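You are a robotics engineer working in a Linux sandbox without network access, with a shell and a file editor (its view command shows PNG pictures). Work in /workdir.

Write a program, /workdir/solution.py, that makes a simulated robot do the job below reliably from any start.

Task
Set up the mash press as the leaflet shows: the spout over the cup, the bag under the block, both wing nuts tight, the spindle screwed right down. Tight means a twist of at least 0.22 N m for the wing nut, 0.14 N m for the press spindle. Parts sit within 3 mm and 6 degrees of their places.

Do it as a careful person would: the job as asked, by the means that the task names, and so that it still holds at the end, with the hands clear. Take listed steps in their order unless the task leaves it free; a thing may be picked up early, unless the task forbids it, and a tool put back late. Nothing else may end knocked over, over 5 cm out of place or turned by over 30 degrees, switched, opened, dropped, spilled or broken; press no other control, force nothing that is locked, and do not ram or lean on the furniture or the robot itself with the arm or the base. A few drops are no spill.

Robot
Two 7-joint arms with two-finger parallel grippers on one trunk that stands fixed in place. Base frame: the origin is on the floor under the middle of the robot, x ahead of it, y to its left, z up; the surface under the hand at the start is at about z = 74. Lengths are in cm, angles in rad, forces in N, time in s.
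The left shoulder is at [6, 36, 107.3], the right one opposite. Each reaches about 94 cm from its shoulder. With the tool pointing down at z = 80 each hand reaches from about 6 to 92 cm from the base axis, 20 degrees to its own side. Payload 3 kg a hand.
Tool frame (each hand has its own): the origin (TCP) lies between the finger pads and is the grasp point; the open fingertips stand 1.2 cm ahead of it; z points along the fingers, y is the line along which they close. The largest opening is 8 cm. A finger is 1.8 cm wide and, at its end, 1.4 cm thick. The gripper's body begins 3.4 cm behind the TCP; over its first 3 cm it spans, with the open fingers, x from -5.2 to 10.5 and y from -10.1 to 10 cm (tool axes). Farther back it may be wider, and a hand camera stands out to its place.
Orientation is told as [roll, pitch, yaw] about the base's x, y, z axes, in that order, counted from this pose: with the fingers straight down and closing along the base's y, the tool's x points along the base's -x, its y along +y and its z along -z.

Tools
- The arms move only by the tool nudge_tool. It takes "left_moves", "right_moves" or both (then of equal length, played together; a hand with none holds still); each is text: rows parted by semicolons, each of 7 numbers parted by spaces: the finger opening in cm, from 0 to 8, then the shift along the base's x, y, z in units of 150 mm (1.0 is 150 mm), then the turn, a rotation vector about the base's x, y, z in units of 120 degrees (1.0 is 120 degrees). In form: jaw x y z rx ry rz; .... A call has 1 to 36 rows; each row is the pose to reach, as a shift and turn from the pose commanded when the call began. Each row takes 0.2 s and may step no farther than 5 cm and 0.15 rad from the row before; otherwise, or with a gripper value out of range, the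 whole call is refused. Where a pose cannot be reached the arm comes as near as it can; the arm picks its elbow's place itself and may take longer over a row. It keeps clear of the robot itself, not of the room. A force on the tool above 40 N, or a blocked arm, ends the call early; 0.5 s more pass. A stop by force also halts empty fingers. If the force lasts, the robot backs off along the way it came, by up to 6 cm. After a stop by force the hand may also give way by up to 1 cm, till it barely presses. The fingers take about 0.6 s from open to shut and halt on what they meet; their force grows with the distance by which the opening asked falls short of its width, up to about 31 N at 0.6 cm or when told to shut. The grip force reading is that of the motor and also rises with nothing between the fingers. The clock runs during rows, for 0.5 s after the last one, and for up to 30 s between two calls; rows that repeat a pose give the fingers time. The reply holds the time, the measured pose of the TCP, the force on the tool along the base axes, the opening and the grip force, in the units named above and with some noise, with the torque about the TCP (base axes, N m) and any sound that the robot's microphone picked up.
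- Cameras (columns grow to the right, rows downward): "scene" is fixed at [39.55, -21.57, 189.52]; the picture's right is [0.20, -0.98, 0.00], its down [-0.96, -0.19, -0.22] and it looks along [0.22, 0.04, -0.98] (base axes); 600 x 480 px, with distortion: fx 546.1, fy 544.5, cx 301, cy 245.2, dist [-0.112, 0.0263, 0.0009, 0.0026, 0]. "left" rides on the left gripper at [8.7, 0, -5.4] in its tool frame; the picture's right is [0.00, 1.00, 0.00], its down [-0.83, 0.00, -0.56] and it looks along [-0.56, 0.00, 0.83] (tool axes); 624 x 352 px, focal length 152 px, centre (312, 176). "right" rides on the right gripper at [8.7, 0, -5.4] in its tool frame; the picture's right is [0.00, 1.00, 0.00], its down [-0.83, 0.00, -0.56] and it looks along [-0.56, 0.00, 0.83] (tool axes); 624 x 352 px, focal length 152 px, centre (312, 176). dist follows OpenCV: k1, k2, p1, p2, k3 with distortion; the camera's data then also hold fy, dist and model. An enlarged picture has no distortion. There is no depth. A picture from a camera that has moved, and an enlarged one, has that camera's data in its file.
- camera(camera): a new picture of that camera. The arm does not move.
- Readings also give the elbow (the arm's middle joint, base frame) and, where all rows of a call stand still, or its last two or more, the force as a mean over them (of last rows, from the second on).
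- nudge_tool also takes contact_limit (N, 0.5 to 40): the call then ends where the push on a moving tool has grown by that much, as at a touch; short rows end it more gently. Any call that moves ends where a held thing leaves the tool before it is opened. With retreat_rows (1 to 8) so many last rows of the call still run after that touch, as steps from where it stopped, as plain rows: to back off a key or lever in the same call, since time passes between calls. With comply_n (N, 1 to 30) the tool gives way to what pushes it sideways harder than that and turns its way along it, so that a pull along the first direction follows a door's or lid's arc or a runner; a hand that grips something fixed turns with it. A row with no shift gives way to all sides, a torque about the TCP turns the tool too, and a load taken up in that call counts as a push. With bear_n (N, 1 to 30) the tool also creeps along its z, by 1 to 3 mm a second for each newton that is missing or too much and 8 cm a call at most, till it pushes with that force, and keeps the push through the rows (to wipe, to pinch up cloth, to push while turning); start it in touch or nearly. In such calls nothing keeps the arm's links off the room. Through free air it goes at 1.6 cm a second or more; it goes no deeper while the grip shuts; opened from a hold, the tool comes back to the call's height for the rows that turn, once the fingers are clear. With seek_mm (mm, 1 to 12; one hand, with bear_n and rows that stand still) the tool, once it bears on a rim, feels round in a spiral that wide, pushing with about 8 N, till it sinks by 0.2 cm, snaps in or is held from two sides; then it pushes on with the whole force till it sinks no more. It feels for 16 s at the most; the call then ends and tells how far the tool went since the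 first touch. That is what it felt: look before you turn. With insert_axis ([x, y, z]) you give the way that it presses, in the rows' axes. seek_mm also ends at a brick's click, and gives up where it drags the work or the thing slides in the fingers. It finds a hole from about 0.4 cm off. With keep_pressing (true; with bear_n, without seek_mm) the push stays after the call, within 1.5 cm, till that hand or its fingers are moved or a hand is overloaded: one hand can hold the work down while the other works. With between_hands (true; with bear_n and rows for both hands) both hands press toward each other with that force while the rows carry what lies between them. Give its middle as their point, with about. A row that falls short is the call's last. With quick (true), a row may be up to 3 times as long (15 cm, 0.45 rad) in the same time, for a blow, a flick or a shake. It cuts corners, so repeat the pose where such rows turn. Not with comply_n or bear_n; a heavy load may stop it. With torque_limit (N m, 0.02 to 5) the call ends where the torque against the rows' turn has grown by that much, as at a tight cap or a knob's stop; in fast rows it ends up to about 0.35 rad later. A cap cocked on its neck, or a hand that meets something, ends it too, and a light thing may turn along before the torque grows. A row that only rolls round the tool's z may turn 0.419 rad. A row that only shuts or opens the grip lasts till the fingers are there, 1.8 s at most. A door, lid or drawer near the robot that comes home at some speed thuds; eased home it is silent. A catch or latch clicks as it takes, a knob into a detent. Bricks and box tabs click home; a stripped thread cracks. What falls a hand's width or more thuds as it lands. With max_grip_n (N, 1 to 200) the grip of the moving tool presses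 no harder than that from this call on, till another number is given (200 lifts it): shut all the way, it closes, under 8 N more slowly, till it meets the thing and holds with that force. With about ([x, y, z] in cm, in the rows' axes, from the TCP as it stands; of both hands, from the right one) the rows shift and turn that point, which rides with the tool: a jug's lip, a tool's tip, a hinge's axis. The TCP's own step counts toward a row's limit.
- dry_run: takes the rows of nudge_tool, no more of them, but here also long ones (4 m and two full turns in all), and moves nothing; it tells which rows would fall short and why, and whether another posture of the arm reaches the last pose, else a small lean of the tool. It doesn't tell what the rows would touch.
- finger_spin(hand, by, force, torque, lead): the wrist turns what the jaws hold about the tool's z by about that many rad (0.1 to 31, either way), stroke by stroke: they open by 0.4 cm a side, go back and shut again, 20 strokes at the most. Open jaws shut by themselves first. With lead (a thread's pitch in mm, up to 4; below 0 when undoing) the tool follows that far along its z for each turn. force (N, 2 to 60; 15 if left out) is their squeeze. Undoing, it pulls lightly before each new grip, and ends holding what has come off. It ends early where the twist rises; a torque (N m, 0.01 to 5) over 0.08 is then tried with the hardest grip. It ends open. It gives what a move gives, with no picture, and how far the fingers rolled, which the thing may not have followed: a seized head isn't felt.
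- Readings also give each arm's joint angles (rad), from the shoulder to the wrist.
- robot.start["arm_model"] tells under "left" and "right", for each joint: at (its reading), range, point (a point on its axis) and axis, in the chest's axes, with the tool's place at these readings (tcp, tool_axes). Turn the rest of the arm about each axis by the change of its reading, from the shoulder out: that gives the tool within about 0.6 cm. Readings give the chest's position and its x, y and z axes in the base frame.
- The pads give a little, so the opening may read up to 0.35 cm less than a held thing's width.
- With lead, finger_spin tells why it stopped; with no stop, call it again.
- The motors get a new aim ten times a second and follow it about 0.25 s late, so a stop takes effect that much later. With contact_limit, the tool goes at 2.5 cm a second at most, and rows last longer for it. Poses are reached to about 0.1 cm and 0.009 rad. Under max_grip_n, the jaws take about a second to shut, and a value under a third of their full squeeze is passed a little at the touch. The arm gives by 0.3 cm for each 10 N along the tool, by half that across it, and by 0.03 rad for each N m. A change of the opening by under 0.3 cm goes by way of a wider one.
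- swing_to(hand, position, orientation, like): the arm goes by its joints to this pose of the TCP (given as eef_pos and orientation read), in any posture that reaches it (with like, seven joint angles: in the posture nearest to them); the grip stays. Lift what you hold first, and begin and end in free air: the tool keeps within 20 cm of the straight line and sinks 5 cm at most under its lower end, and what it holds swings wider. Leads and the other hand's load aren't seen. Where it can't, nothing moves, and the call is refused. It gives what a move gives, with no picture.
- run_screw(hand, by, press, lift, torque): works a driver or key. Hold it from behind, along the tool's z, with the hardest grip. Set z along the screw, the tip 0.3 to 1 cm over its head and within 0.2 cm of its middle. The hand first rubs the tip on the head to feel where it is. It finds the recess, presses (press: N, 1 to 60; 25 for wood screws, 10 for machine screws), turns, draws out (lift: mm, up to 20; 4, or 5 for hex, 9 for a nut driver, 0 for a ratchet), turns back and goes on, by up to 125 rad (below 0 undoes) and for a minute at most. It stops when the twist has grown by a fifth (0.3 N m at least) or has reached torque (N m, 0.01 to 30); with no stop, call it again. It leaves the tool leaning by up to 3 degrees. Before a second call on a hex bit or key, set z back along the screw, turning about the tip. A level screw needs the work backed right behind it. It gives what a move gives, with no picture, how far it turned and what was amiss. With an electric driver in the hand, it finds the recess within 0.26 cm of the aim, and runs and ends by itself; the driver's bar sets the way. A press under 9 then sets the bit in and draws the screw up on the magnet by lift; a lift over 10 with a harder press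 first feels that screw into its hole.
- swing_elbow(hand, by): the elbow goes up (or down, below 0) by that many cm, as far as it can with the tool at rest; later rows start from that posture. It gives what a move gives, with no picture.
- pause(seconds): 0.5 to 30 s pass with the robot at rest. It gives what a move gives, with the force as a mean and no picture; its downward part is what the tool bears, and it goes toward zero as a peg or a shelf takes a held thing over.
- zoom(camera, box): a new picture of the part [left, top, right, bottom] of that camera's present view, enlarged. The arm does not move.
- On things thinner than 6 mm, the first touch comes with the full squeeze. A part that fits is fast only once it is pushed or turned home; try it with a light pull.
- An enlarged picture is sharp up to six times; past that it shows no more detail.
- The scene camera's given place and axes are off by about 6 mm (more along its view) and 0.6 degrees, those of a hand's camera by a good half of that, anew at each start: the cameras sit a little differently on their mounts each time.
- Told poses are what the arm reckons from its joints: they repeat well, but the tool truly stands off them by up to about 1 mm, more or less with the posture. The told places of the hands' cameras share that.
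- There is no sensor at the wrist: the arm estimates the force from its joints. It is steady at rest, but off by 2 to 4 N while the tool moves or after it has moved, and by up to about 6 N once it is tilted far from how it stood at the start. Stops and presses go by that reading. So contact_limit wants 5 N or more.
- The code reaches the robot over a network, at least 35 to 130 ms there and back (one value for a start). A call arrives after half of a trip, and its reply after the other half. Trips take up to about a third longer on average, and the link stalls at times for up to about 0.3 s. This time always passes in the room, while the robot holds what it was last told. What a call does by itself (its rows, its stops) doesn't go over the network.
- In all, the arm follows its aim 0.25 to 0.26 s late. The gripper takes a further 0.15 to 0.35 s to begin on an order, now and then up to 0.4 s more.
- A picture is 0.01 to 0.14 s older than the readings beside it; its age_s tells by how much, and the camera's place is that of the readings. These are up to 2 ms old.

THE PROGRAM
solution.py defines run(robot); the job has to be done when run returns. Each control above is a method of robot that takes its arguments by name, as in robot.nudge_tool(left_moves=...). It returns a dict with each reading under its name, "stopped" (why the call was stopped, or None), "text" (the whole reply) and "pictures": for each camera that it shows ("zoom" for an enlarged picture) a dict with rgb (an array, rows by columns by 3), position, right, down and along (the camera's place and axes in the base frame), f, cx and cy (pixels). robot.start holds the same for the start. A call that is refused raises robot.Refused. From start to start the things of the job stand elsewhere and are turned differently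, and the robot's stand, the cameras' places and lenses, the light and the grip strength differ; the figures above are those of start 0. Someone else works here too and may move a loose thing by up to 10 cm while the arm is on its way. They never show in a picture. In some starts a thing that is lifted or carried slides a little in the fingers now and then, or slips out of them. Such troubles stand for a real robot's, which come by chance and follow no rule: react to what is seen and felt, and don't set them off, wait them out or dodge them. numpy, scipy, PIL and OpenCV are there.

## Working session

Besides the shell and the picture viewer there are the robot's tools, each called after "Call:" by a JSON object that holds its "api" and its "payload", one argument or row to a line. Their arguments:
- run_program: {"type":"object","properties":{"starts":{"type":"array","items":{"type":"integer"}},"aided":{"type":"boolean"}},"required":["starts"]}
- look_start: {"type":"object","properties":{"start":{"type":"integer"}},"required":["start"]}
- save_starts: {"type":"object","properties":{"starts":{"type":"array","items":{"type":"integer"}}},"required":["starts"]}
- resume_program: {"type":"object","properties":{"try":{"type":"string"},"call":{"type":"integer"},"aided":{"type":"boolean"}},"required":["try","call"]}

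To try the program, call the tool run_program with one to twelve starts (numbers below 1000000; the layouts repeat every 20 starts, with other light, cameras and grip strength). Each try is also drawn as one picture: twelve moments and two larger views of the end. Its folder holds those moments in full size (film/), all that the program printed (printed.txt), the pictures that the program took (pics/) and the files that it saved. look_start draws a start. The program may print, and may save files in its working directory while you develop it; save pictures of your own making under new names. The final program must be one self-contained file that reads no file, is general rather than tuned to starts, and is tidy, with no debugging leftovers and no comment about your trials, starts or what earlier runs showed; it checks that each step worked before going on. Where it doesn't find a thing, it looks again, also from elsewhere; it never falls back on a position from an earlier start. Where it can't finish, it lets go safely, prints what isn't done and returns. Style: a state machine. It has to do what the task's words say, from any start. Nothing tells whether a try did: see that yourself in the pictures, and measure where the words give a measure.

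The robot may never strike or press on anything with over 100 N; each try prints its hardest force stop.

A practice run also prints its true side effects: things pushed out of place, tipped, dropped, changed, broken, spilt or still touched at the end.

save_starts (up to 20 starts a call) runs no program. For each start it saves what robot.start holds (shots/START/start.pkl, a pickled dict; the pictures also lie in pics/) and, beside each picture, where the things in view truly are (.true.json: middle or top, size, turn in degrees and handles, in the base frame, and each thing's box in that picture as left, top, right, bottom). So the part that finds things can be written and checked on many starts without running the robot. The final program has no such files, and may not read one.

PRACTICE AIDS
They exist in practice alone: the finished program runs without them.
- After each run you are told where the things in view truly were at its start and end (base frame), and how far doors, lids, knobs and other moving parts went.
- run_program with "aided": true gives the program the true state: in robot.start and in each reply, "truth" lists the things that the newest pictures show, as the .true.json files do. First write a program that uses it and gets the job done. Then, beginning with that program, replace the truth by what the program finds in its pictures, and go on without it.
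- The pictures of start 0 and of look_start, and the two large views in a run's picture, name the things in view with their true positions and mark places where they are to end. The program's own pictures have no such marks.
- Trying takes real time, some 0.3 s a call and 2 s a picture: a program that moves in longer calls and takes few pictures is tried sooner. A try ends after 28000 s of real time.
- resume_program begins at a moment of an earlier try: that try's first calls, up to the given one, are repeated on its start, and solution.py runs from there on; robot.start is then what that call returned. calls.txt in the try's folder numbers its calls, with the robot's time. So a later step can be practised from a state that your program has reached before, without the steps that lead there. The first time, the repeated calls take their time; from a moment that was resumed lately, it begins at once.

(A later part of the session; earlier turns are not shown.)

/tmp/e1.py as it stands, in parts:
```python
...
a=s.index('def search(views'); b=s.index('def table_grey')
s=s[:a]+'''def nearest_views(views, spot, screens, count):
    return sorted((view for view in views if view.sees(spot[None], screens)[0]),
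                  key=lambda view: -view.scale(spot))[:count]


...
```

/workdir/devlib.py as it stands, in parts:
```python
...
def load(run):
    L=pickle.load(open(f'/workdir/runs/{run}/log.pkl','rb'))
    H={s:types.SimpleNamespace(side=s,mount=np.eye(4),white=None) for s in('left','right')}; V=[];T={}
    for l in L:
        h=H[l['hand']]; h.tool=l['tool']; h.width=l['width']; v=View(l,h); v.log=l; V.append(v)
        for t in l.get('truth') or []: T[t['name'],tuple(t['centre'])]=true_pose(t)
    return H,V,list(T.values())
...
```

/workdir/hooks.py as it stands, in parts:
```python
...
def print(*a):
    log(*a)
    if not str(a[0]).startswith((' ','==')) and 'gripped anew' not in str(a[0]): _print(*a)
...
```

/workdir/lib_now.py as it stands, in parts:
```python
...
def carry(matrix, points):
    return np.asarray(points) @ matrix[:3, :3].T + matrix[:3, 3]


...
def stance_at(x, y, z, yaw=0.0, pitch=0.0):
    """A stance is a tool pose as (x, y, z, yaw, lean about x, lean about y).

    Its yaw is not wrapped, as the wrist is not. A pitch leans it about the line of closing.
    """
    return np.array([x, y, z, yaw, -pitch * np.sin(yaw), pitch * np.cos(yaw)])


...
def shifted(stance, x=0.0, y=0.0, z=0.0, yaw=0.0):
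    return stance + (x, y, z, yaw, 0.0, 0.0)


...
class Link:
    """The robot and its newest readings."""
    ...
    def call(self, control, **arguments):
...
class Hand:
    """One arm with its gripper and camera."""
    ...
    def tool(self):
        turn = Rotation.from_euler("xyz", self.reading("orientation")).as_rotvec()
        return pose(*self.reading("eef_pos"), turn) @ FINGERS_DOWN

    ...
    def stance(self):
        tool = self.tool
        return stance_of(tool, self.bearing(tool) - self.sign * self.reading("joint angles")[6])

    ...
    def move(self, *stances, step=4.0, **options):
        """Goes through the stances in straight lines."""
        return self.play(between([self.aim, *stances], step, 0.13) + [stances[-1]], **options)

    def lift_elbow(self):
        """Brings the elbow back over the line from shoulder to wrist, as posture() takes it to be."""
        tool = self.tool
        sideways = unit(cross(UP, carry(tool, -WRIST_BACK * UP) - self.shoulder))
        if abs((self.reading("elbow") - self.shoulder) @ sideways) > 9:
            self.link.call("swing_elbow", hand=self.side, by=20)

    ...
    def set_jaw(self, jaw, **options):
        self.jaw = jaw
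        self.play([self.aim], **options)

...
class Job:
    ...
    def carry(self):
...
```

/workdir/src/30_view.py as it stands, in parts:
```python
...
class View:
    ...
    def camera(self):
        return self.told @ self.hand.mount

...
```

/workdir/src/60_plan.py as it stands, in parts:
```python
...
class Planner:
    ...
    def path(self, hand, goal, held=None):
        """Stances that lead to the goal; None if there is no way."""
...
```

View /workdir/tmp/v.png

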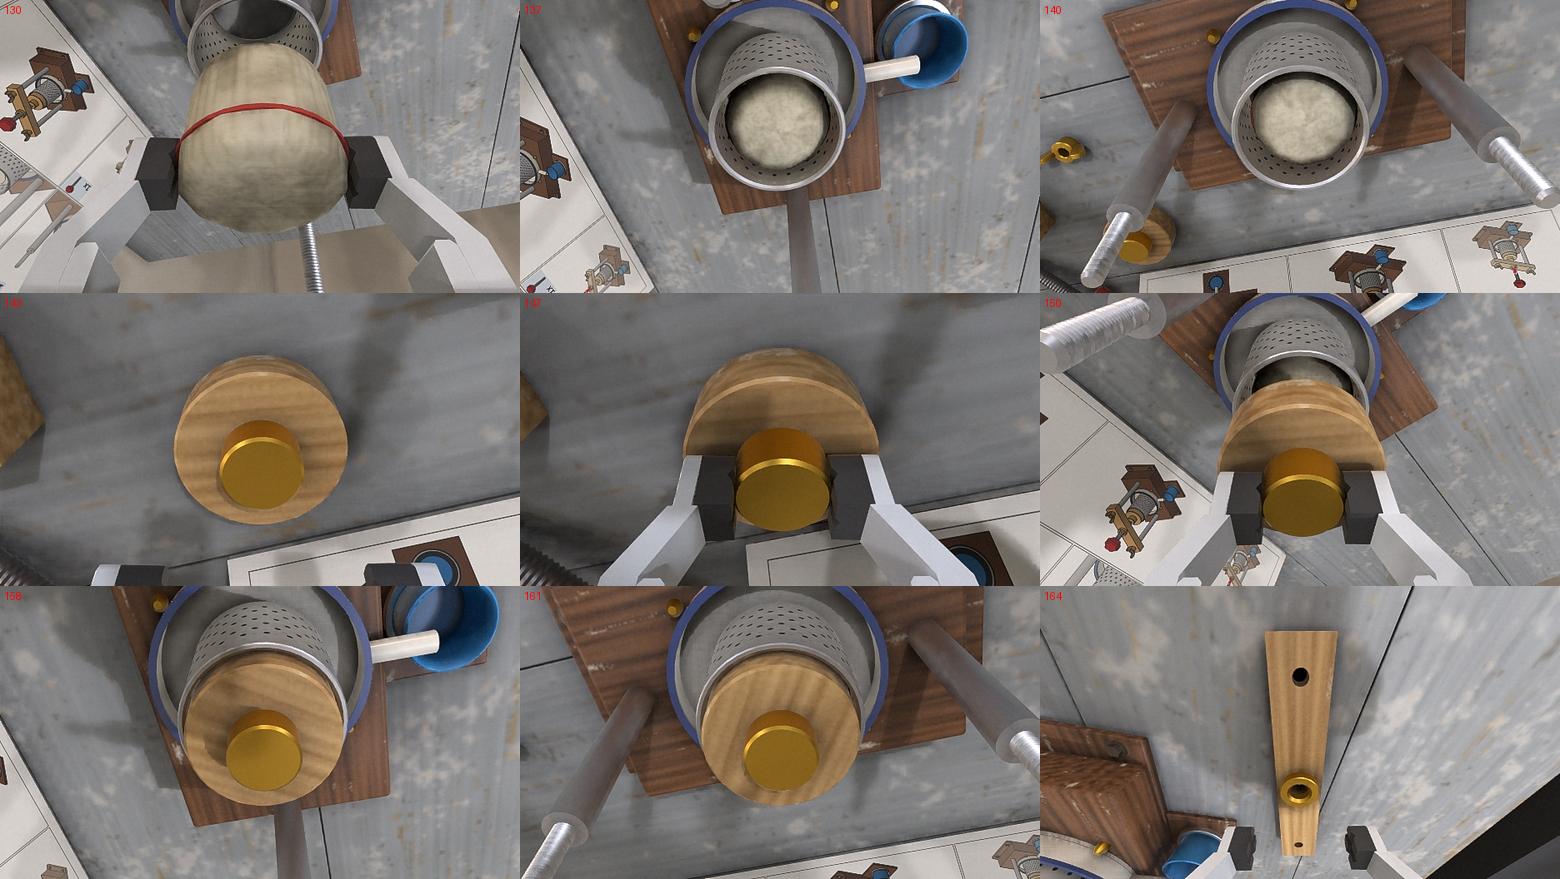

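```bash
cd /workdir && python3 - <<'E'
import glob,os
z=[l.split() for l in open('runs/048_start111/calls.txt') if 'zoom' in l]
p=sorted(os.path.basename(f)[:3] for f in glob.glob('runs/048_start111/pics/*_zoom.png'))
print([(a[0],b) for a,b in zip(z,p)][25:42])
E
head -5 runs/048_start111/calls.txt; cat expl.py; cat hooks.py
```

```text
[('81', '100'), ('85', '104'), ('88', '108'), ('96', '117'), ('98', '119'), ('101', '123'), ('105', '127'), ('107', '130'), ('114', '137'), ('116', '140'), ('119', '143'), ('123', '147'), ('125', '150'), ('133', '158'), ('135', '161'), ('138', '164'), ('142', '168')]
1 1.8 s nudge_tool
2 3.3 s nudge_tool
3 3.4 s zoom
4 5.2 s nudge_tool
5 5.2 s zoom
import sys; sys.path.insert(0,'/workdir')
from lib_now import *
import pickle
from PIL import Image
np.set_printoptions(precision=2, suppress=True, linewidth=200)
def vec(P): return np.r_[P[:3,3],np.degrees(Rotation.from_matrix(P[:3,:3]).as_rotvec())]
class Ex:
    def __init__(s,robot,run,n,which=0):
        first=pickle.load(open(f'/workdir/runs/{run}/first.pkl','rb'))
        class R:
            start=first
            def __getattr__(q,n): return getattr(robot,n)
        s.robot=robot; s.link=Link(R()); s.h=Hand(s.link,'right'); s.link.call('pause',seconds=0.5)
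        s.snap=[x for x in pickle.load(open(f'/workdir/runs/{run}/snaps.pkl','rb')) if x['n']==n][which]
        s.h.mount,s.h.white,s.h.jaw=s.snap['hands']['right']; s.scene=Scene(); s.V=[]
        for t,d in zip(s.scene.things,s.snap['things']): vars(t).update(d)
    def rep(s,tag,name):
        st=(s.link.reply['stopped'] or '')[:30]; r=s.link.call('pause',seconds=0.6)
        T=[t for t in r.get('truth',[]) if t['name']==name]
        print(tag,r['right_eef_pos'],r['right_orientation'],'F',r['right_ft_force'],'T',r['right_ft_torque'],r['right_gripper_width'],st,[(t['centre'],t['yaw'],t['tilt']) for t in T])
    def look(s,pts):
        v=s.h.look(pts); s.V.append(dict(n=len(s.V),side='right',tool=v.tool,width=s.h.width,rgb=v.rgb.astype(np.uint8),focal=v.focal,centre=v.centre,told=v.told,truth=None))
        pickle.dump(s.V,open('views.pkl','wb')); pickle.dump([s.snap],open('snaps.pkl','wb')); return v


# ================= DEV HOOKS =================
import pickle, os, time, json, sys
np.set_printoptions(precision=2, suppress=True, linewidth=200)
def vec(P): return np.r_[P[:3,3],np.degrees(Rotation.from_matrix(P[:3,:3]).as_rotvec())]
_print=print; LOG=open('log.txt','w') if 'runs' in os.getcwd() else None
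def log(*a):
    if LOG: _print(*a,file=LOG,flush=True)
def print(*a):
    log(*a)
    if not str(a[0]).startswith((' ','==')) and 'gripped anew' not in str(a[0]): _print(*a)
class Spy:
    def __init__(s,robot,n=0): s.r=robot; s.start=robot.start; s.Refused=robot.Refused; s.n=n; s.truth=None
    def __getattr__(s,name):
        def f(**k):
            r=getattr(s.r,name)(**k); s.n+=1
            if r.get('truth') is not None: s.truth=r['truth']
            if name=='nudge_tool':
                h='left' if 'left_moves' in k else 'right'; rows=k[h+'_moves'].count(';')+1
                extra=[l for l in r['text'].split('\n') if not l.startswith(('time','left_','right_','chest','left joints','right joints','stopped'))]
                log(f"   #{s.n} t={r['time']:.0f} {h[0]} n{rows} p={r[h+'_eef_pos']} o={r[h+'_orientation']} F={r[h+'_ft_force']} Tz={r[h+'_ft_torque'][2]} w={r[h+'_gripper_width']} el={r[h+'_elbow'][2]:.0f} q1={r[h+'_joint angles'][0]:.1f} q5={r[h+'_joint angles'][4]:.1f}",(r['stopped'] or '')[:110],*extra)
            elif name in('swing_elbow','swing_to'): log(f"   #{s.n} elbow {name} {r[k['hand']+'_elbow']} q5={r[k['hand']+'_joint angles'][4]:.1f}",r['stopped'])
            return r
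        return f
VIEWS=[]; JOB=[None]
_look=Hand.look
def look(self,points=None):
    v=_look(self,points); spy=self.link.robot
    VIEWS.append(dict(n=spy.n,side=self.side,tool=v.tool,width=self.width,rgb=cv2.imencode('.png',v.rgb.astype(np.uint8))[1],focal=v.focal,centre=v.centre,told=v.told,truth=spy.truth))
    v.n=spy.n
    return v
Hand.look=look
NAMES={'cup':'drip cup','pan':'drip pan','barrel':'perforated barrel','bag':'cassava mash bag','block':'pressing block','beam':'cross beam','nut':'wing nut','spindle':'press spindle'}
MID={'cup':(0,0,1.8),'pan':(-1.7,0,1),'barrel':(0,0,3.25),'bag':(0,0,2.6),'block':(0,0,1.75),'beam':(0,0,1.4),'nut':(0,0,1.2),'spindle':(0,0,5)}
def vs_truth(place):
    job=JOB[0]; c=carry(place,np.array(MID[job.part.name],float)); T=[t for t in job.link.robot.truth or [] if t['name']==NAMES[job.part.name]]
    if not T: return f'{c} tilt {np.degrees(tilt_of(place)):.1f}'
    t=min(T,key=lambda t:np.linalg.norm(t['centre']-c)); return f"{c} tilt {np.degrees(tilt_of(place)):.1f} | true {t['centre']} yaw {t['yaw']} tilt {t['tilt']} err {c-t['centre']}"
_belief=belief
def belief(views,kind,place,screens=()):
    b=_belief(views,kind,place,screens); who=sys._getframe(1).f_code.co_name; who=sys._getframe(2).f_code.co_name if who=='confirmed' else who
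    if who in('approach','inspect'): print(f'   belief {b:.2f} edge {edge_match(views,kind,place,screens):.2f} colour {colour_match(views,kind,place,screens):.2f} spill {spill(views,kind,place,screens):.2f} views',[v.n for v in views])
    if who=='inspect': print('   seen',vs_truth(place),'off seat',vec(inverse(JOB[0].scene.seat_of(JOB[0].part))@place))
    if who in('search','hunt') and JOB[0].part and kind is JOB[0].part.kind and b>.47: print(f'   {who} {b:.2f}',vs_truth(place))
    return b
_inf=Job.in_fingers
def in_fingers(self,expected,*a):
    seen,v=_inf(self,expected,*a); k=self.part.kind
    slid=np.linalg.norm(carry(seen,k.skin)-carry(expected,k.skin),axis=1).max()
    print('   held',vs_truth(v.tool@self.step.held),('slid' if expected is self.step.seen else 'bias')+f' {slid:.2f} change',vec(inverse(expected)@seen)); return seen,v
Job.in_fingers=in_fingers
def snapshot(job,state):
    st=job.part and job.step and dict(vars(job.step),hand=job.step.hand.side,hold=job.part.kind.holds.index(job.step.hold) if job.step.hold in job.part.kind.holds else None)
    return dict(n=job.link.robot.n,state=state.name,tours=job.tours,part=job.part and job.scene.parts.index(job.part),step=st,
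        hands={h.side:(h.mount,h.white,h.jaw) for h in job.hands},
        things=[{k:getattr(t,k) for k in('place','tight','done','setbacks')}|dict(failures=list(t.failures)) for t in job.scene.things])
def restore(job,s):
    job.tours=s['tours']; job.part=None if s['part'] is None else job.scene.parts[s['part']]
    for h in job.hands: h.mount,h.white,h.jaw=s['hands'][h.side]; h.aim=h.stance
    for t,d in zip(job.scene.things,s['things']): vars(t).update(d)
    if s['step'] and s['step']['hold'] is not None:
        job.step=Plan(**dict(s['step'],hand=job.right if s['step']['hand']=='right' else job.left,hold=job.part.kind.holds[s['step']['hold']]))
    return State[s['state']]
SNAPS=[]
def do(job,state):
    SNAPS.append(snapshot(job,state)); pickle.dump(SNAPS,open('snaps.pkl','wb'))
    print(f"== {state.name} {job.part.name if job.part else ''} @{job.link.robot.n} t={job.link.reply['time']:.0f}")
    t0=time.process_time(); nxt=getattr(job,state.name.lower())()
    if state is State.SURVEY: print('   found',[(t.name,None if t.place is None else vec(t.place)[[0,1,5]].round(1).tolist()) for t in job.scene.things],'\n   press',vec(job.scene.press.place) if job.scene.press.place is not None else None,'mount',vec(job.right.mount),f'cpu {time.process_time()-t0:.1f}')
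    if state is State.PLAN and job.step: p=job.step; print(f"   plan {p.hand.side} hold {job.part.kind.holds.index(p.hold)} cost {p.cost:.1f} grasp {p.grasp} release {p.release} seats {p.seats} tipped {job.part.kind.tipped(job.part.place):.2f}>{job.part.kind.tipped(tool_pose(p.release)@p.held):.2f} cpu {time.process_time()-t0:.1f}")
    if state in(State.APPROACH,State.SEARCH,State.EXAMINE) and job.part.place is not None: print('   place',vs_truth(job.part.place),f'cpu {time.process_time()-t0:.1f}')
    if state is State.SEAT and job.part.guide.name!='press': print('   guide',vec(job.part.guide.place))
    return nxt
def toss(job,rng):
    """turn a resting part over and let it fall at a free spot"""
    P=Planner(job.scene,job.part); kind=job.part.kind; want=rng.uniform(1.1,1.7)
    for plan in sorted(P.reaches(job.hands,job.part.place),key=lambda p:p.cost-1.5*min(lean_of(p.grasp),.6)):
        if not np.isfinite(P.grasp_cost(plan,job.part.place)): continue
        places=LEANS@plan.held
        if job.part.name=='beam': places=places[np.abs(places[:,2,1])<.3]
        lying=places[np.argmin(np.abs(np.abs(kind.tipped(places))-want))]; pts=carry(lying,kind.cloud); lying=pose(*-pts.mean(0)[:2],TABLE+rng.uniform(2,5)-pts[:,2].min())@lying
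        for spot in P.spots(plan.hand,plan.grasp[:2]):
            c,rel=P.best_release(plan,[yawed(y,*spot)@lying for y in rng.uniform(0,7,8)],1.5)
            if rel is not None:
                job.step=replace(plan,release=rel); st=State.APPROACH
                while st in(State.APPROACH,State.GRIP,State.CARRY,State.SET_DOWN): st=do(job,st)
                return st
    return State.PLAN
def dropping(job,rng,chance):
    """open the fingers somewhere along a carry, once a part"""
    travel=job.travel; done=set()
    def f(hand,goal,held=None):
        if held is None or job.part in done or not job.step.seats or job.part.name not in chance or rng.random()>chance[job.part.name]: return travel(hand,goal,held)
        done.add(job.part); job.park(job.left); hand.lift_elbow(); path=Planner(job.scene,job.part).path(hand,goal,held)
        if not path: return False
        rows=between([hand.aim,*path],4.0,0.13); k=int(rng.uniform(.3,1)*len(rows)); hand.play(rows[:k])
        print(f'DEV drop {job.part.name} at row {k}/{len(rows)}',(hand.tool@held)[:3,3]); hand.set_jaw(job.step.hold.opening); hand.move(shifted(hand.aim,z=3)); hand.set_jaw(0.0); return False
    job.travel=f
def run(robot):
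    spy=Spy(robot); state=State.SURVEY
    cfg=json.load(open('/workdir/dev.json')); number=int(os.getcwd().split('start')[-1]); rng=np.random.default_rng(number); cfg.update(cfg.get(str(number),{}))
    if robot.start['time']>0.5:
        old=pickle.load(open(f"/workdir/runs/{cfg['try']}/snaps.pkl",'rb')); s=[s for s in old if s['n']==cfg['call']][cfg.get('which',0)]
        spy.n=cfg['call']; spy.start=pickle.load(open(f"/workdir/runs/{cfg['try']}/first.pkl",'rb'))
        job=Job(spy); job.link.call('pause',seconds=0.5); state=restore(job,s); state=State[cfg.get('state',state.name)]
    else: job=Job(spy)
    JOB[0]=job; pickle.dump(spy.start,open('first.pkl','wb'))
    if 'drop' in cfg: dropping(job,rng,cfg['drop'])
    try:
        if 'mess' in cfg:
            do(job,State.SURVEY)
            for k in cfg['mess']:
                job.part=job.scene.parts[k]; job.step=None
                if job.part.place is None: continue
                state=toss(job,rng); job.part.setbacks=6; first=None
                while state not in(State.FINISH,State.INSPECT) and not(state is State.PLAN and job.part.kind.rests(job.part.place)):
                    state=State.INSPECT if state is State.CHOOSE and job.part.place is None else do(job,State.EXAMINE if state is State.CHOOSE else state)
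                    if state is State.PLAN and first is None: first=vs_truth(job.part.place)
                print(f'MESS {job.part.name} {state.name} setbacks {job.part.setbacks-6}\n  first',first,'\n  last ',None if job.part.place is None else vs_truth(job.part.place))
            state=State.FINISH
        while state is not State.END and [state.name,job.part and job.part.name]!=cfg.get('stop'): state=do(job,state)
    finally: pickle.dump(VIEWS,open('views.pkl','wb'))
```

```bash
cd /workdir && cat > solution.py <<'E'
import numpy as np
def run(robot):
    def rep(tag):
        r=robot.pause(seconds=0.5); z=robot.camera(camera='right')
        print(tag,r['right_eef_pos'],r['right_orientation'],r['right_ft_force'],r['right_gripper_width'],[(t['name'][-6:],t['centre'],t['tilt']) for t in z['truth'] if t['name'] in('cassava mash bag','perforated barrel','drip pan')])
    rep('before')
    robot.nudge_tool(right_moves='7.6 0 0 0 0 0 0')
    rep('open')
    robot.nudge_tool(right_moves='7.6 0 0 0.05 0 0 0;7.6 0 0 0.1 0 0 0')
    rep('up')
E
```

```text
(no output)
```

Call:
{"api": "resume_program", "payload": {
  "try": "048_start111",
  "call": 110,
  "aided": true
}}

```text
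start 111: the program ran to its end; ended at 219 s after 8 calls; force stops 0; side effects: none; picture: runs/050_start111/film.png
truly, at the start (base frame, cm): drip cup middle [54.2, -6.4, 75.8], turned -33.0 degrees; drip pan middle [50.9, 13.8, 75.0], turned -28.0 degrees; perforated barrel middle [78.6, -12.0, 77.3], turned 28.0 degrees; cassava mash bag middle [67.0, 3.5, 76.6], turned -85.0 degrees; pressing block middle [79.1, -37.0, 75.8], turned -100.0 degrees; cross beam middle [48.3, -30.2, 75.4], turned -78.0 degrees; wing nut middle [69.4, -39.2, 75.2], turned 87.0 degrees; wing nut middle [55.6, -44.2, 75.2], turned -13.0 degrees; press spindle middle [83.6, -48.2, 75.5], turned 109.0 degrees
truly, at the end (base frame, cm): drip cup middle [57.1, -19.0, 76.4], turned -113.0 degrees; drip pan middle [65.4, -19.0, 79.5], turned -91.0 degrees; perforated barrel middle [67.1, -19.0, 82.2], turned 46.0 degrees; cassava mash bag middle [67.1, -18.8, 82.0], turned -74.0 degrees; pressing block middle [79.1, -37.0, 75.8], turned -100.0 degrees; cross beam middle [48.3, -30.2, 75.4], turned -78.0 degrees; wing nut middle [69.4, -39.2, 75.2], turned 87.0 degrees; wing nut middle [55.6, -44.2, 75.2], turned -13.0 degrees; press spindle middle [83.6, -48.2, 75.5], turned 109.0 degrees; leaflet middle [94.4, -19.0, 87.3], turned -90.0 degrees; spindle holder middle [73.0, -48.5, 75.8], turned -90.0 degrees
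before [67.08, -18.97, 87.42] [0.004, -0.009, 1.245] [-0.3, 3.3, 1.9] 5.69 [('ip pan', [65.4, -19.0, 79.5], 0), ('barrel', [67.1, -19.0, 82.2], 0), ('sh bag', [67.1, -18.9, 85.6], 1)]
open [67.08, -18.97, 87.42] [0.004, -0.009, 1.245] [0.2, 2.5, 3.5] 7.58 [('ip pan', [65.4, -19.0, 79.5], 0), ('barrel', [67.1, -19.0, 82.2], 0), ('sh bag', [67.1, -18.8, 82.0], 0)]
up [67.08, -18.95, 88.94] [0.004, -0.009, 1.245] [0.5, 0.5, 1.5] 7.58 [('ip pan', [65.4, -19.0, 79.5], 0), ('barrel', [67.1, -19.0, 82.2], 0), ('sh bag', [67.1, -18.8, 82.0], 0)]
```

```bash
cd /workdir && cat > solution.py <<'E'
import numpy as np
def run(robot):
    r=robot.pause(seconds=0.5)
E
tail -75 runs/048_start111/calls.txt | awk '{printf "%s:%s:%s  ", $1,$2,$4}'; python3 - <<'E'
import glob,os
z=[l.split() for l in open('/workdir/runs/048_start111/calls.txt') if 'zoom' in l]
p=sorted(os.path.basename(f)[:3] for f in glob.glob('/workdir/runs/048_start111/pics/*_zoom.png'))
print([(a[0],b) for a,b in zip(z,p)][40:])
E
```

```text
388:662.6:nudge_tool  389:662.6:zoom  390:666.2:nudge_tool  391:666.3:zoom  392:675.5:nudge_tool  393:676.6:swing_elbow  394:677.6:nudge_tool  395:677.6:zoom  396:678.9:swing_elbow  397:681.1:nudge_tool  398:683.6:nudge_tool  399:685.3:nudge_tool  400:685.4:zoom  401:693.5:nudge_tool  402:694.3:nudge_tool  403:695.6:swing_elbow  404:695.6:zoom  405:696.7:nudge_tool  406:698.3:nudge_tool  407:702.7:nudge_tool  408:704.3:pause  409:705.4:nudge_tool  410:706.6:nudge_tool  411:709.8:nudge_tool  412:709.8:zoom  413:713.4:nudge_tool  414:713.5:zoom  415:717.8:nudge_tool  416:719.8:nudge_tool  417:721.5:nudge_tool  418:723.5:nudge_tool  419:726.0:nudge_tool  420:727.2:nudge_tool  421:729.5:nudge_tool  422:731.5:nudge_tool  423:733.9:nudge_tool  424:735.0:nudge_tool  425:737.6:nudge_tool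  426:739.6:nudge_tool  427:741.9:nudge_tool  428:743.1:nudge_tool  429:745.5:nudge_tool  430:747.6:nudge_tool  431:750.0:nudge_tool  432:751.1:nudge_tool  433:753.5:nudge_tool  434:755.6:nudge_tool  435:758.0:nudge_tool  436:759.1:nudge_tool  437:761.5:nudge_tool  438:763.5:nudge_tool  439:765.8:nudge_tool  440:767.0:nudge_tool  441:769.3:nudge_tool  442:771.5:nudge_tool  443:773.8:nudge_tool  444:775.0:nudge_tool  445:777.4:nudge_tool  446:779.3:nudge_tool  447:782.4:nudge_tool  448:784.3:nudge_tool  449:786.7:nudge_tool  450:788.6:nudge_tool  451:790.1:nudge_tool  452:790.8:nudge_tool  453:791.9:pause  454:793.0:pause  455:794.0:pause  456:795.2:nudge_tool  457:796.1:nudge_tool  458:797.5:nudge_tool  459:797.6:zoom  460:801.2:nudge_tool  461:801.2:zoom  462:805.1:nudge_tool  [('138', '164'), ('142', '168'), ('144', '171'), ('152', '179'), ('154', '182'), ('157', '185'), ('161', '189'), ('163', '192'), ('172', '201'), ('174', '203'), ('262', '298'), ('264', '300'), ('268', '304'), ('273', '310'), ('276', '313'), ('285', '323'), ('287', '325'), ('367', '409'), ('369', '411'), ('372', '414'), ('376', '419'), ('384', '427'), ('386', '429'), ('389', '432'), ('391', '434'), ('395', '439'), ('400', '444'), ('404', '448'), ('412', '456'), ('414', '459'), ('459', '506'), ('461', '508')]
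```

Call:
{"api": "resume_program", "payload": {
  "try": "048_start111",
  "call": 135,
  "aided": true
}}

```text
start 111: the program ran to its end; ended at 253 s after 1 calls; force stops 0; side effects: none; picture: runs/051_start111/film.png
truly, at the start (base frame, cm): drip cup middle [54.2, -6.4, 75.8], turned -33.0 degrees; drip pan middle [50.9, 13.8, 75.0], turned -28.0 degrees; perforated barrel middle [78.6, -12.0, 77.3], turned 28.0 degrees; cassava mash bag middle [67.0, 3.5, 76.6], turned -85.0 degrees; pressing block middle [79.1, -37.0, 75.8], turned -100.0 degrees; cross beam middle [48.3, -30.2, 75.4], turned -78.0 degrees; wing nut middle [69.4, -39.2, 75.2], turned 87.0 degrees; wing nut middle [55.6, -44.2, 75.2], turned -13.0 degrees; press spindle middle [83.6, -48.2, 75.5], turned 109.0 degrees
truly, at the end (base frame, cm): drip cup middle [57.1, -19.0, 76.4], turned -113.0 degrees; drip pan middle [65.4, -19.0, 79.5], turned -91.0 degrees; perforated barrel middle [67.1, -18.9, 82.2], turned 46.0 degrees; cassava mash bag middle [67.1, -18.6, 82.0], turned -73.0 degrees; pressing block middle [67.1, -18.9, 86.4], turned -33.0 degrees; cross beam middle [48.3, -30.2, 75.4], turned -78.0 degrees; wing nut middle [69.4, -39.2, 75.2], turned 87.0 degrees; wing nut middle [55.6, -44.2, 75.2], turned -13.0 degrees; press spindle middle [83.6, -48.2, 75.5], turned 109.0 degrees; leaflet middle [94.4, -19.0, 87.3], turned -90.0 degrees; spindle holder middle [73.0, -48.5, 75.8], turned -90.0 degrees
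```

```bash
cd /workdir && cat finals2.py; cat > t_bag.py <<'E'
import pickle,glob,sys,numpy as np
np.set_printoptions(precision=1,suppress=True,linewidth=200)
for d in sorted(sum([glob.glob(f'runs/{p}*') for p in sys.argv[1:]],[])):
    try: L=pickle.load(open(d+'/views.pkl','rb')); S=pickle.load(open(d+'/snaps.pkl','rb'))
    except Exception as e: continue
    def tr(n,name):
        for l in L:
            if l['n']>n:
                T=[t for t in l['truth'] or [] if t['name']==name]
                if T: return np.array(T[0]['centre'])
        return np.full(3,np.nan)
    out=[]
    cup=[s for s in S if s['state']=='INSPECT' and s['part']==1]
    if not cup: continue
    ax=tr(cup[-1]['n'],'drip pan')[:2]+(1.7,0); ax=np.round(ax-(.1,0))+(.1,0)
    for part,state in((3,'SEAT'),(3,'INSPECT'),(4,'INSPECT'),(8,'INSPECT')):
        s=[s for s in S if s['state']==state and s['part']==part]
        if s: out.append(f"{state[:4]}{part} bar {tr(s[-1]['n'],'perforated barrel')[:2]-ax} bag {tr(s[-1]['n'],'cassava mash bag')[:2]-ax}")
    print(d[5:],' | '.join(out))
E
python3 t_bag.py 045 046 047 049
```

```text
import sys,glob,pickle,numpy as np
np.set_printoptions(precision=1,suppress=True,sign='+')
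for d in sorted(sum([glob.glob(f'/workdir/runs/{a}*') for a in sys.argv[1:]],[])):
    try: L=pickle.load(open(d+'/views.pkl','rb'))
    except Exception: continue
    H={}
    for l in L:
        for t in l['truth'] or []:
            h=H.setdefault(t['name'].split()[-1],[]); c=np.array(t['centre'])
            if not h or (h[-1]!=c).any(): h.append(c)
    if H['beam'][-1][2]<91: continue
    o=H['beam'][-1][:2]
    f=lambda n,lo,hi:' '.join(str(c[:2]-o+0.0) for c in H[n] if lo<c[2]<hi and np.hypot(*(c[:2]-o))<1.5)
    print(d.split('/')[-1],'barrel',f('barrel',82,82.4),'| bag held',f('bag',88,99),'in',f('bag',81.8,82.3),'| block',f('block',86.2,86.6))
045_start31 SEAT3 bar [0.1 0. ] bag [-0.1  0. ] | INSP3 bar [0.1 0. ] bag [-0.1  0. ] | INSP4 bar [0.1 0. ] bag [-0.1  0. ] | INSP8 bar [0.1 0. ] bag [-0.1  0. ]
045_start32 SEAT3 bar [0.  0.1] bag [0. 0.] | INSP3 bar [0.  0.1] bag [-0.1  0.1] | INSP4 bar [0.  0.1] bag [-0.1  0.1] | INSP8 bar [0.  0.1] bag [-0.1  0.1]
045_start35 SEAT3 bar [0.  0.1] bag [0.1 0.1] | INSP3 bar [0.  0.1] bag [0.1 0.1] | INSP4 bar [0.  0.1] bag [0.1 0.1] | INSP8 bar [0.  0.1] bag [0.1 0.1]
045_start36 SEAT3 bar [0. 0.] bag [-0.1 -0.1] | INSP3 bar [0. 0.] bag [-0.2  0. ] | INSP4 bar [0. 0.] bag [-0.1  0. ] | INSP8 bar [0. 0.] bag [-0.1  0. ]
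045_start37 SEAT3 bar [0. 0.] bag [-0.1  0. ] | INSP3 bar [0. 0.] bag [0. 0.] | INSP4 bar [0.1 0. ] bag [0. 0.] | INSP8 bar [0.1 0. ] bag [0. 0.]
045_start39 SEAT3 bar [0.  0.1] bag [-0.1  0.1] | INSP3 bar [0.  0.1] bag [0.  0.1] | INSP4 bar [0.  0.1] bag [0.  0.1] | INSP8 bar [0.  0.1] bag [0.  0.1]
045_start42 SEAT3 bar [0.  0.1] bag [0.  0.1] | INSP3 bar [0.  0.1] bag [-0.1  0.2] | INSP4 bar [0.  0.2] bag [-0.1  0.2] | INSP8 bar [0.  0.2] bag [-0.1  0.2]
045_start45 SEAT3 bar [0.  0.2] bag [0. 0.] | INSP3 bar [0.  0.2] bag [0.  0.1] | INSP4 bar [0.  0.2] bag [0.  0.1] | INSP8 bar [0.  0.2] bag [0.  0.1]
046_start40 SEAT3 bar [0. 0.] bag [-0.1  0. ] | INSP3 bar [0. 0.] bag [-0.1  0. ] | INSP4 bar [0. 0.] bag [-0.1  0. ] | INSP8 bar [0. 0.] bag [-0.1  0. ]
046_start41 SEAT3 bar [0.  0.1] bag [-0.1  0.1] | INSP3 bar [0.  0.1] bag [-0.1  0.1] | INSP4 bar [0.  0.1] bag [-0.1  0.1] | INSP8 bar [0.  0.1] bag [-0.1  0.1]
046_start44 SEAT3 bar [0. 0.] bag [-0.1  0. ] | INSP3 bar [0.  0.1] bag [0.1 0.2] | INSP4 bar [0.  0.1] bag [0.1 0.2] | INSP8 bar [0.  0.1] bag [0.1 0.2]
046_start46 SEAT3 bar [-0.1  0. ] bag [-0.1  0.1] | INSP3 bar [-0.1  0. ] bag [-0.1  0.1] | INSP4 bar [-0.1  0. ] bag [-0.1  0.1] | INSP8 bar [-0.1  0. ] bag [-0.1  0.1]
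046_start47 INSP3 bar [0.  0.1] bag [-0.1  0.1] | INSP4 bar [0.  0.1] bag [-0.1  0.1]
046_start49 SEAT3 bar [0. 0.] bag [ 0.  -0.1] | INSP3 bar [0. 0.] bag [-0.1  0. ] | INSP4 bar [0. 0.] bag [0. 0.] | INSP8 bar [-0.1  0. ] bag [0. 0.]
046_start53 
047_start23 SEAT3 bar [ 0.  -0.1] bag [0. 0.] | INSP3 bar [ 0.  -0.1] bag [ 0.  -0.1] | INSP4 bar [ 0.  -0.1] bag [ 0.  -0.1] | INSP8 bar [ 0.  -0.1] bag [ 0.  -0.1]
047_start27 SEAT3 bar [0. 0.] bag [-0.1  0. ] | INSP3 bar [0. 0.] bag [0. 0.] | INSP4 bar [0. 0.] bag [0. 0.] | INSP8 bar [0. 0.] bag [0. 0.]
047_start28 SEAT3 bar [0. 0.] bag [ 0.  -0.1] | INSP3 bar [0.1 0.1] bag [0.3 0.4] | INSP4 bar [0.1 0.1] bag [0.3 0.4] | INSP8 bar [0.1 0.1] bag [0.3 0.4]
047_start29 SEAT3 bar [0. 0.] bag [-0.1  0. ] | INSP3 bar [0. 0.] bag [-0.1  0. ] | INSP4 bar [-0.1  0. ] bag [-0.1  0. ] | INSP8 bar [-0.1  0. ] bag [-0.1  0. ]
047_start30 SEAT3 bar [ 0.1 -0.1] bag [0. 0.] | INSP3 bar [ 0.1 -0.1] bag [0.1 0.1] | INSP4 bar [ 0.1 -0.1] bag [0.1 0.1] | INSP8 bar [ 0.1 -0.1] bag [0.1 0.1]
047_start33 SEAT3 bar [0.  0.1] bag [0.  0.1] | INSP3 bar [0.  0.1] bag [0.1 0.2] | INSP4 bar [0.  0.1] bag [0.1 0.2] | INSP8 bar [0.  0.1] bag [0.1 0.2]
047_start34 SEAT3 bar [-0.1  0. ] bag [-0.1  0.1] | INSP3 bar [-0.1  0. ] bag [-0.1  0.1] | INSP4 bar [-0.1  0. ] bag [-0.1  0.1] | INSP8 bar [-0.1  0. ] bag [-0.1  0.1]
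047_start38 SEAT3 bar [0. 0.] bag [-0.1  0. ] | INSP3 bar [0. 0.] bag [0.  0.1] | INSP4 bar [0. 0.] bag [0.  0.1] | INSP8 bar [0. 0.] bag [0.  0.1]
049_start105 SEAT3 bar [-0.1  0. ] bag [0. 0.] | INSP3 bar [-0.1  0. ] bag [0. 0.] | INSP4 bar [0.  0.1] bag [0. 0.]
049_start111 SEAT3 bar [0. 0.] bag [0. 0.] | INSP3 bar [0. 0.] bag [0. 0.]
049_start48 SEAT3 bar [0. 0.] bag [0. 0.] | INSP3 bar [0. 0.] bag [0. 0.]
049_start51 SEAT3 bar [-0.1  0. ] bag [-0.1  0. ] | INSP3 bar [-0.1  0. ] bag [-0.1  0. ]
049_start57 SEAT3 bar [0.  0.1] bag [-0.1  0.1] | INSP3 bar [0.  0.1] bag [-0.1  0.1]
049_start63 SEAT3 bar [-0.1  0. ] bag [-0.2  0.1] | INSP3 bar [-0.1  0. ] bag [-0.2  0. ]
049_start66 SEAT3 bar [0.  0.1] bag [-0.1  0.1] | INSP3 bar [0.  0.1] bag [0.  0.1]
```

```bash
cd /workdir && cat > solution.py <<'E'
import numpy as np
def run(robot):
    def rep(tag):
        r=robot.pause(seconds=0.5); z=robot.camera(camera='right')
        print(tag,r['right_eef_pos'],r['right_orientation'],r['right_ft_force'],r['right_gripper_width'],[(t['name'][-5:],t['centre'],t['tilt']) for t in z['truth'] if t['name'] in('cassava mash bag','perforated barrel','pressing block')])
    rep('before')
    for dz in (0.6,0.25,0.25,0.25,0.15,0.15,0.15):
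        r=robot.nudge_tool(right_moves=';'.join(f'0 0 0 {-dz*k/15/2} 0 0 0' for k in (1,2,2)),contact_limit=7)
        rep(str(r['stopped'])[:12])
        if r['stopped']: break
    robot.nudge_tool(right_moves='4.5 0 0 0 0 0 0')
    rep('open')
E
```

```text
(no output)
```

Call:
{"api": "resume_program", "payload": {
  "try": "048_start111",
  "call": 127,
  "aided": true
}}

```text
start 111: the program ran to its end; ended at 260 s after 26 calls; force stops 0; side effects: mp follower is still touched; picture: runs/052_start111/film.png
truly, at the start (base frame, cm): drip cup middle [54.2, -6.4, 75.8], turned -33.0 degrees; drip pan middle [50.9, 13.8, 75.0], turned -28.0 degrees; perforated barrel middle [78.6, -12.0, 77.3], turned 28.0 degrees; cassava mash bag middle [67.0, 3.5, 76.6], turned -85.0 degrees; pressing block middle [79.1, -37.0, 75.8], turned -100.0 degrees; cross beam middle [48.3, -30.2, 75.4], turned -78.0 degrees; wing nut middle [69.4, -39.2, 75.2], turned 87.0 degrees; wing nut middle [55.6, -44.2, 75.2], turned -13.0 degrees; press spindle middle [83.6, -48.2, 75.5], turned 109.0 degrees
truly, at the end (base frame, cm): drip cup middle [57.1, -19.0, 76.4], turned -113.0 degrees; drip pan middle [65.4, -19.0, 79.5], turned -91.0 degrees; perforated barrel middle [67.1, -18.9, 82.2], turned 46.0 degrees; cassava mash bag middle [67.1, -18.6, 82.0], turned -73.0 degrees; pressing block middle [67.1, -18.9, 86.4], turned -33.0 degrees; cross beam middle [48.3, -30.2, 75.4], turned -78.0 degrees; wing nut middle [69.4, -39.2, 75.2], turned 87.0 degrees; wing nut middle [55.6, -44.2, 75.2], turned -13.0 degrees; press spindle middle [83.6, -48.2, 75.5], turned 109.0 degrees; leaflet middle [94.4, -19.0, 87.3], turned -90.0 degrees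; spindle holder middle [73.0, -48.5, 75.8], turned -90.0 degrees
before [67.16, -18.82, 89.88] [0.0, 0.147, 0.915] [0.8, 2.3, 2.3] 2.7 [('arrel', [67.1, -18.9, 82.2], 0), ('h bag', [67.1, -18.6, 82.0], 0), ('block', [67.1, -18.9, 88.0], 0)]
None [67.17, -18.81, 89.28] [0.0, 0.147, 0.915] [0.3, 1.5, 2.1] 2.7 [('arrel', [67.1, -18.9, 82.2], 0), ('h bag', [67.1, -18.6, 82.0], 0), ('block', [67.1, -18.9, 87.4], 0)]
None [67.15, -18.82, 89.01] [0.0, 0.147, 0.915] [0.0, 1.3, 0.7] 2.7 [('arrel', [67.1, -18.9, 82.2], 0), ('h bag', [67.1, -18.6, 82.0], 0), ('block', [67.1, -18.9, 87.1], 0)]
None [67.17, -18.82, 88.78] [0.0, 0.147, 0.915] [0.0, 1.0, 1.0] 2.7 [('arrel', [67.1, -18.9, 82.2], 0), ('h bag', [67.1, -18.6, 82.0], 0), ('block', [67.1, -18.9, 86.9], 0)]
None [67.16, -18.82, 88.52] [0.0, 0.147, 0.915] [-0.1, 1.0, 1.3] 2.7 [('arrel', [67.1, -18.9, 82.2], 0), ('h bag', [67.1, -18.6, 82.0], 0), ('block', [67.1, -18.9, 86.7], 0)]
None [67.16, -18.83, 88.4] [0.0, 0.147, 0.915] [0.0, 0.6, 0.7] 2.7 [('arrel', [67.1, -18.9, 82.2], 0), ('h bag', [67.1, -18.6, 82.0], 0), ('block', [67.1, -18.9, 86.5], 0)]
None [67.15, -18.82, 88.26] [0.0, 0.147, 0.915] [0.3, 0.7, 1.1] 2.7 [('arrel', [67.1, -18.9, 82.2], 0), ('h bag', [67.1, -18.7, 82.0], 0), ('block', [67.1, -18.9, 86.4], 0)]
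None [67.16, -18.82, 88.25] [-0.002, 0.148, 0.915] [0.6, 0.6, 4.5] 2.7 [('arrel', [67.1, -18.9, 82.2], 0), ('h bag', [67.1, -18.7, 82.0], 0), ('block', [67.1, -18.9, 86.4], 0)]
open [67.16, -18.82, 88.13] [-0.002, 0.147, 0.915] [1.0, 0.8, 4.1] 4.5 [('arrel', [67.1, -18.9, 82.2], 0), ('h bag', [67.1, -18.6, 82.0], 0), ('block', [67.1, -18.9, 86.4], 0)]
```

```bash
cd /workdir && cat > solution.py <<'E'
import numpy as np
def run(robot):
    r=robot.pause(seconds=0.5); z=robot.camera(camera='right')
    print(r['right_eef_pos'],r['right_orientation'],r['right_ft_force'],r['right_gripper_width'],[(t['name'][-5:],t['centre'],t['tilt']) for t in z['truth'] if t['name'] in('cassava mash bag','perforated barrel','pressing block')])
E
```

```text
(no output)
```

Call:
{"api": "resume_program", "payload": {
  "try": "048_start111",
  "call": 111,
  "aided": true
}}

```text
start 111: the program ran to its end; ended at 216 s after 2 calls; force stops 0; side effects: none; picture: runs/053_start111/film.png
truly, at the start (base frame, cm): drip cup middle [54.2, -6.4, 75.8], turned -33.0 degrees; drip pan middle [50.9, 13.8, 75.0], turned -28.0 degrees; perforated barrel middle [78.6, -12.0, 77.3], turned 28.0 degrees; cassava mash bag middle [67.0, 3.5, 76.6], turned -85.0 degrees; pressing block middle [79.1, -37.0, 75.8], turned -100.0 degrees; cross beam middle [48.3, -30.2, 75.4], turned -78.0 degrees; wing nut middle [69.4, -39.2, 75.2], turned 87.0 degrees; wing nut middle [55.6, -44.2, 75.2], turned -13.0 degrees; press spindle middle [83.6, -48.2, 75.5], turned 109.0 degrees
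truly, at the end (base frame, cm): drip cup middle [57.1, -19.0, 76.4], turned -113.0 degrees; drip pan middle [65.4, -19.0, 79.5], turned -91.0 degrees; perforated barrel middle [67.1, -18.9, 82.2], turned 46.0 degrees; cassava mash bag middle [67.1, -18.6, 82.0], turned -74.0 degrees; pressing block middle [79.1, -37.0, 75.8], turned -100.0 degrees; cross beam middle [48.3, -30.2, 75.4], turned -78.0 degrees; wing nut middle [69.4, -39.2, 75.2], turned 87.0 degrees; wing nut middle [55.6, -44.2, 75.2], turned -13.0 degrees; press spindle middle [83.6, -48.2, 75.5], turned 109.0 degrees; leaflet middle [94.4, -19.0, 87.3], turned -90.0 degrees; spindle holder middle [73.0, -48.5, 75.8], turned -90.0 degrees
[67.08, -18.97, 87.44] [0.005, -0.017, 1.244] [-0.6, 2.5, 2.7] 7.58 [('arrel', [67.1, -18.9, 82.2], 0), ('h bag', [67.1, -18.6, 82.0], 0), ('block', [79.1, -37.0, 75.8], 0)]
```

```bash
cd /workdir && cat src/*.py > lib_now.py && cat > solution.py <<'E'
import sys; sys.path.insert(0,'/workdir')
from lib_now import *
import pickle
np.set_printoptions(precision=1, suppress=True, linewidth=200)
def run(robot):
    first=pickle.load(open('/workdir/runs/049_start111/first.pkl','rb'))
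    class R:
        start=first
        def __getattr__(q,n): return getattr(robot,n)
    link=Link(R()); h=Hand(link,'right'); link.call('pause',seconds=0.5); h.aim=h.stance; h.jaw=0.0
    def truth():
        z=robot.camera(camera='right'); t=[t for t in z['truth'] if t['name']=='cassava mash bag'][0]; return np.array(t['centre']),t['tilt']
    rng=np.random.default_rng(1); base=h.stance.copy(); base[4:]=0; out={k:[] for k in 'ABCD'}
    for i in range(48):
        k='ABCD'[i%4]
        top=base.copy(); top[2]+=3.4
        h.move(shifted(h.aim,z=5)); h.move(shifted(top,z=1.5)); c0,t0=truth(); off=c0[:2]-h.stance[:2]
        h.move(top,step=0.25,contact_limit=7)
        if abs(h.width-5.6)>.5: print('lost'); 
        if k=='B': link.call('pause',seconds=1.0)
        if k=='C': h.set_jaw(0.0,max_grip_n=2)
        p=h.stance[:2]+off
        h.set_jaw(6.1 if k=='D' else 7.6)
        link.call('pause',seconds=0.5); c1,t1=truth(); d=h.tool[:2,:2].T@(c1[:2]-p); out[k].append((round(d[0],1),round(d[1],1),t0))
        h.jaw=7.6; g=base.copy(); g[:2]=c1[:2]+rng.normal(0,.07,2); g[3]+=rng.uniform(-.3,.3)
        h.move(shifted(g,z=3)); h.move(g,step=.4,contact_limit=7); h.set_jaw(0.0,max_grip_n=6)
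    for k,v in out.items(): print(k,' '.join(f'{a:.1f},{b:.1f}/{t}' for a,b,t in v))
E
```

```text
(no output)
```

Call:
{"api": "resume_program", "payload": {
  "try": "048_start111",
  "call": 105,
  "aided": true
}}

```text
start 111: the program ran to its end; ended at 868 s after 505 calls; force stops 0; side effects: mp bag is still touched; picture: runs/054_start111/film.png
truly, at the start (base frame, cm): drip cup middle [54.2, -6.4, 75.8], turned -33.0 degrees; drip pan middle [50.9, 13.8, 75.0], turned -28.0 degrees; perforated barrel middle [78.6, -12.0, 77.3], turned 28.0 degrees; cassava mash bag middle [67.0, 3.5, 76.6], turned -85.0 degrees; pressing block middle [79.1, -37.0, 75.8], turned -100.0 degrees; cross beam middle [48.3, -30.2, 75.4], turned -78.0 degrees; wing nut middle [69.4, -39.2, 75.2], turned 87.0 degrees; wing nut middle [55.6, -44.2, 75.2], turned -13.0 degrees; press spindle middle [83.6, -48.2, 75.5], turned 109.0 degrees
truly, at the end (base frame, cm): drip cup middle [57.1, -19.0, 76.4], turned -113.0 degrees; drip pan middle [65.4, -19.0, 79.5], turned -91.0 degrees; perforated barrel middle [67.1, -19.0, 82.2], turned 46.0 degrees; cassava mash bag middle [66.8, 4.2, 76.6], turned 153.0 degrees; pressing block middle [79.1, -37.0, 75.8], turned -100.0 degrees; cross beam middle [48.3, -30.2, 75.4], turned -78.0 degrees; wing nut middle [69.4, -39.2, 75.2], turned 87.0 degrees; wing nut middle [55.6, -44.2, 75.2], turned -13.0 degrees; press spindle middle [83.6, -48.2, 75.5], turned 109.0 degrees; leaflet middle [94.4, -19.0, 87.3], turned -90.0 degrees
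A 0.3,0.5/1 -0.0,0.0/0 -0.5,-0.5/0 -0.8,-0.5/0 0.0,0.1/0 0.0,-0.1/0 -0.0,0.0/0 0.1,0.0/0 -0.0,-0.1/0 0.6,0.1/1 -0.0,-0.1/0 -0.2,0.9/0
B -0.2,-0.5/0 0.1,0.0/0 0.2,0.4/0 -0.1,0.2/0 0.5,-0.4/0 0.1,-0.0/0 0.0,0.0/0 -0.0,0.0/0 0.0,-0.0/0 0.6,-0.3/0 -0.0,-0.0/0 0.0,0.1/0
C -0.0,0.0/0 0.0,0.0/0 0.1,0.4/0 -0.1,-0.1/0 0.0,0.0/0 0.1,-0.1/0 0.0,0.1/1 0.1,0.0/0 0.0,0.0/0 -0.1,0.6/0 -0.0,-0.0/0 0.2,-0.5/0
D -0.1,-0.2/0 0.0,-0.1/0 -0.0,0.0/0 -0.0,-0.0/0 0.6,-0.2/1 0.5,0.5/0 0.4,-0.5/0 -0.6,-0.1/0 0.0,0.0/0 0.1,-0.1/1 0.3,0.4/0 -0.7,0.3/0
```

```bash
cd /workdir && sed -n 74,84p runs/048_start111/calls.txt | tr '\n' ' '; cat > solution.py <<'E'
import sys; sys.path.insert(0,'/workdir')
from lib_now import *
import pickle
np.set_printoptions(precision=1, suppress=True, linewidth=200)
def run(robot):
    first=pickle.load(open('/workdir/runs/049_start111/first.pkl','rb'))
    class R:
        start=first
        def __getattr__(q,n): return getattr(robot,n)
    link=Link(R()); h=Hand(link,'right'); link.call('pause',seconds=0.5); h.aim=h.stance; h.jaw=7.6
    def truth():
        z=robot.camera(camera='right'); t=[t for t in z['truth'] if t['name']=='cassava mash bag'][0]; return np.array(t['centre']),t['tilt']
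    s=h.stance; print(s)
    h.move(np.r_[s[:2],104,s[3:]],stance_at(67,3.5,104,1.2)); h.lift_elbow(); h.move(stance_at(67,3.5,82,1.2),contact_limit=10); h.move(stance_at(67,3.5,78.4,1.2),step=.4,contact_limit=7); h.set_jaw(0.0,max_grip_n=6)
    h.move(stance_at(67,3.5,102,1.2),stance_at(67.1,-19,102,1.0)); h.lift_elbow(); h.move(stance_at(67.1,-19,90,1.0),contact_limit=10)
    rng=np.random.default_rng(1); base=stance_at(67.1,-19,83.8,1.0); V={'A':(3.4,0),'B':(2.8,0),'C':(2.2,0),'D':(3.4,.045)}; out={k:[] for k in V}; off=0.0
    for i in range(72):
        k='ABCD'[i%4]
        top=base.copy(); top[2]+=V[k][0]; top[3]+=rng.uniform(-.1,.1); a=rng.uniform(0,7); top[4:]=V[k][1]*np.array([np.cos(a),np.sin(a)])+rng.normal(0,.005,2)
        h.move(shifted(top,z=1.0),top,step=1.0)
        if abs(h.width-5.6)>.5: print('lost'); break
        p=carry(h.tool,np.array([off,0,1.8]))[:2]
        h.set_jaw(7.6)
        c1,t1=truth(); d=c1[:2]-p; out[k].append(np.hypot(*d))
        g=base.copy(); g[:2]=c1[:2]; g[3]+=rng.uniform(-.15,.15)
        if h.move(g,step=.6,contact_limit=9): print('stopped',i); break
        off=(c1[:2]-h.stance[:2])@h.tool[:2,0]; h.set_jaw(0.0,max_grip_n=6); h.move(shifted(g,z=2))
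    for k,v in out.items(): print(k,V[k],' '.join(f'{a:.1f}' for a in v))
E
```

```text
74 150.6 s nudge_tool 75 152.4 s nudge_tool 76 152.4 s zoom 77 156.0 s nudge_tool 78 156.1 s zoom 79 158.0 s swing_elbow 80 160.2 s nudge_tool 81 160.3 s zoom 82 162.6 s nudge_tool 83 165.1 s nudge_tool 84 166.8 s nudge_tool 
```

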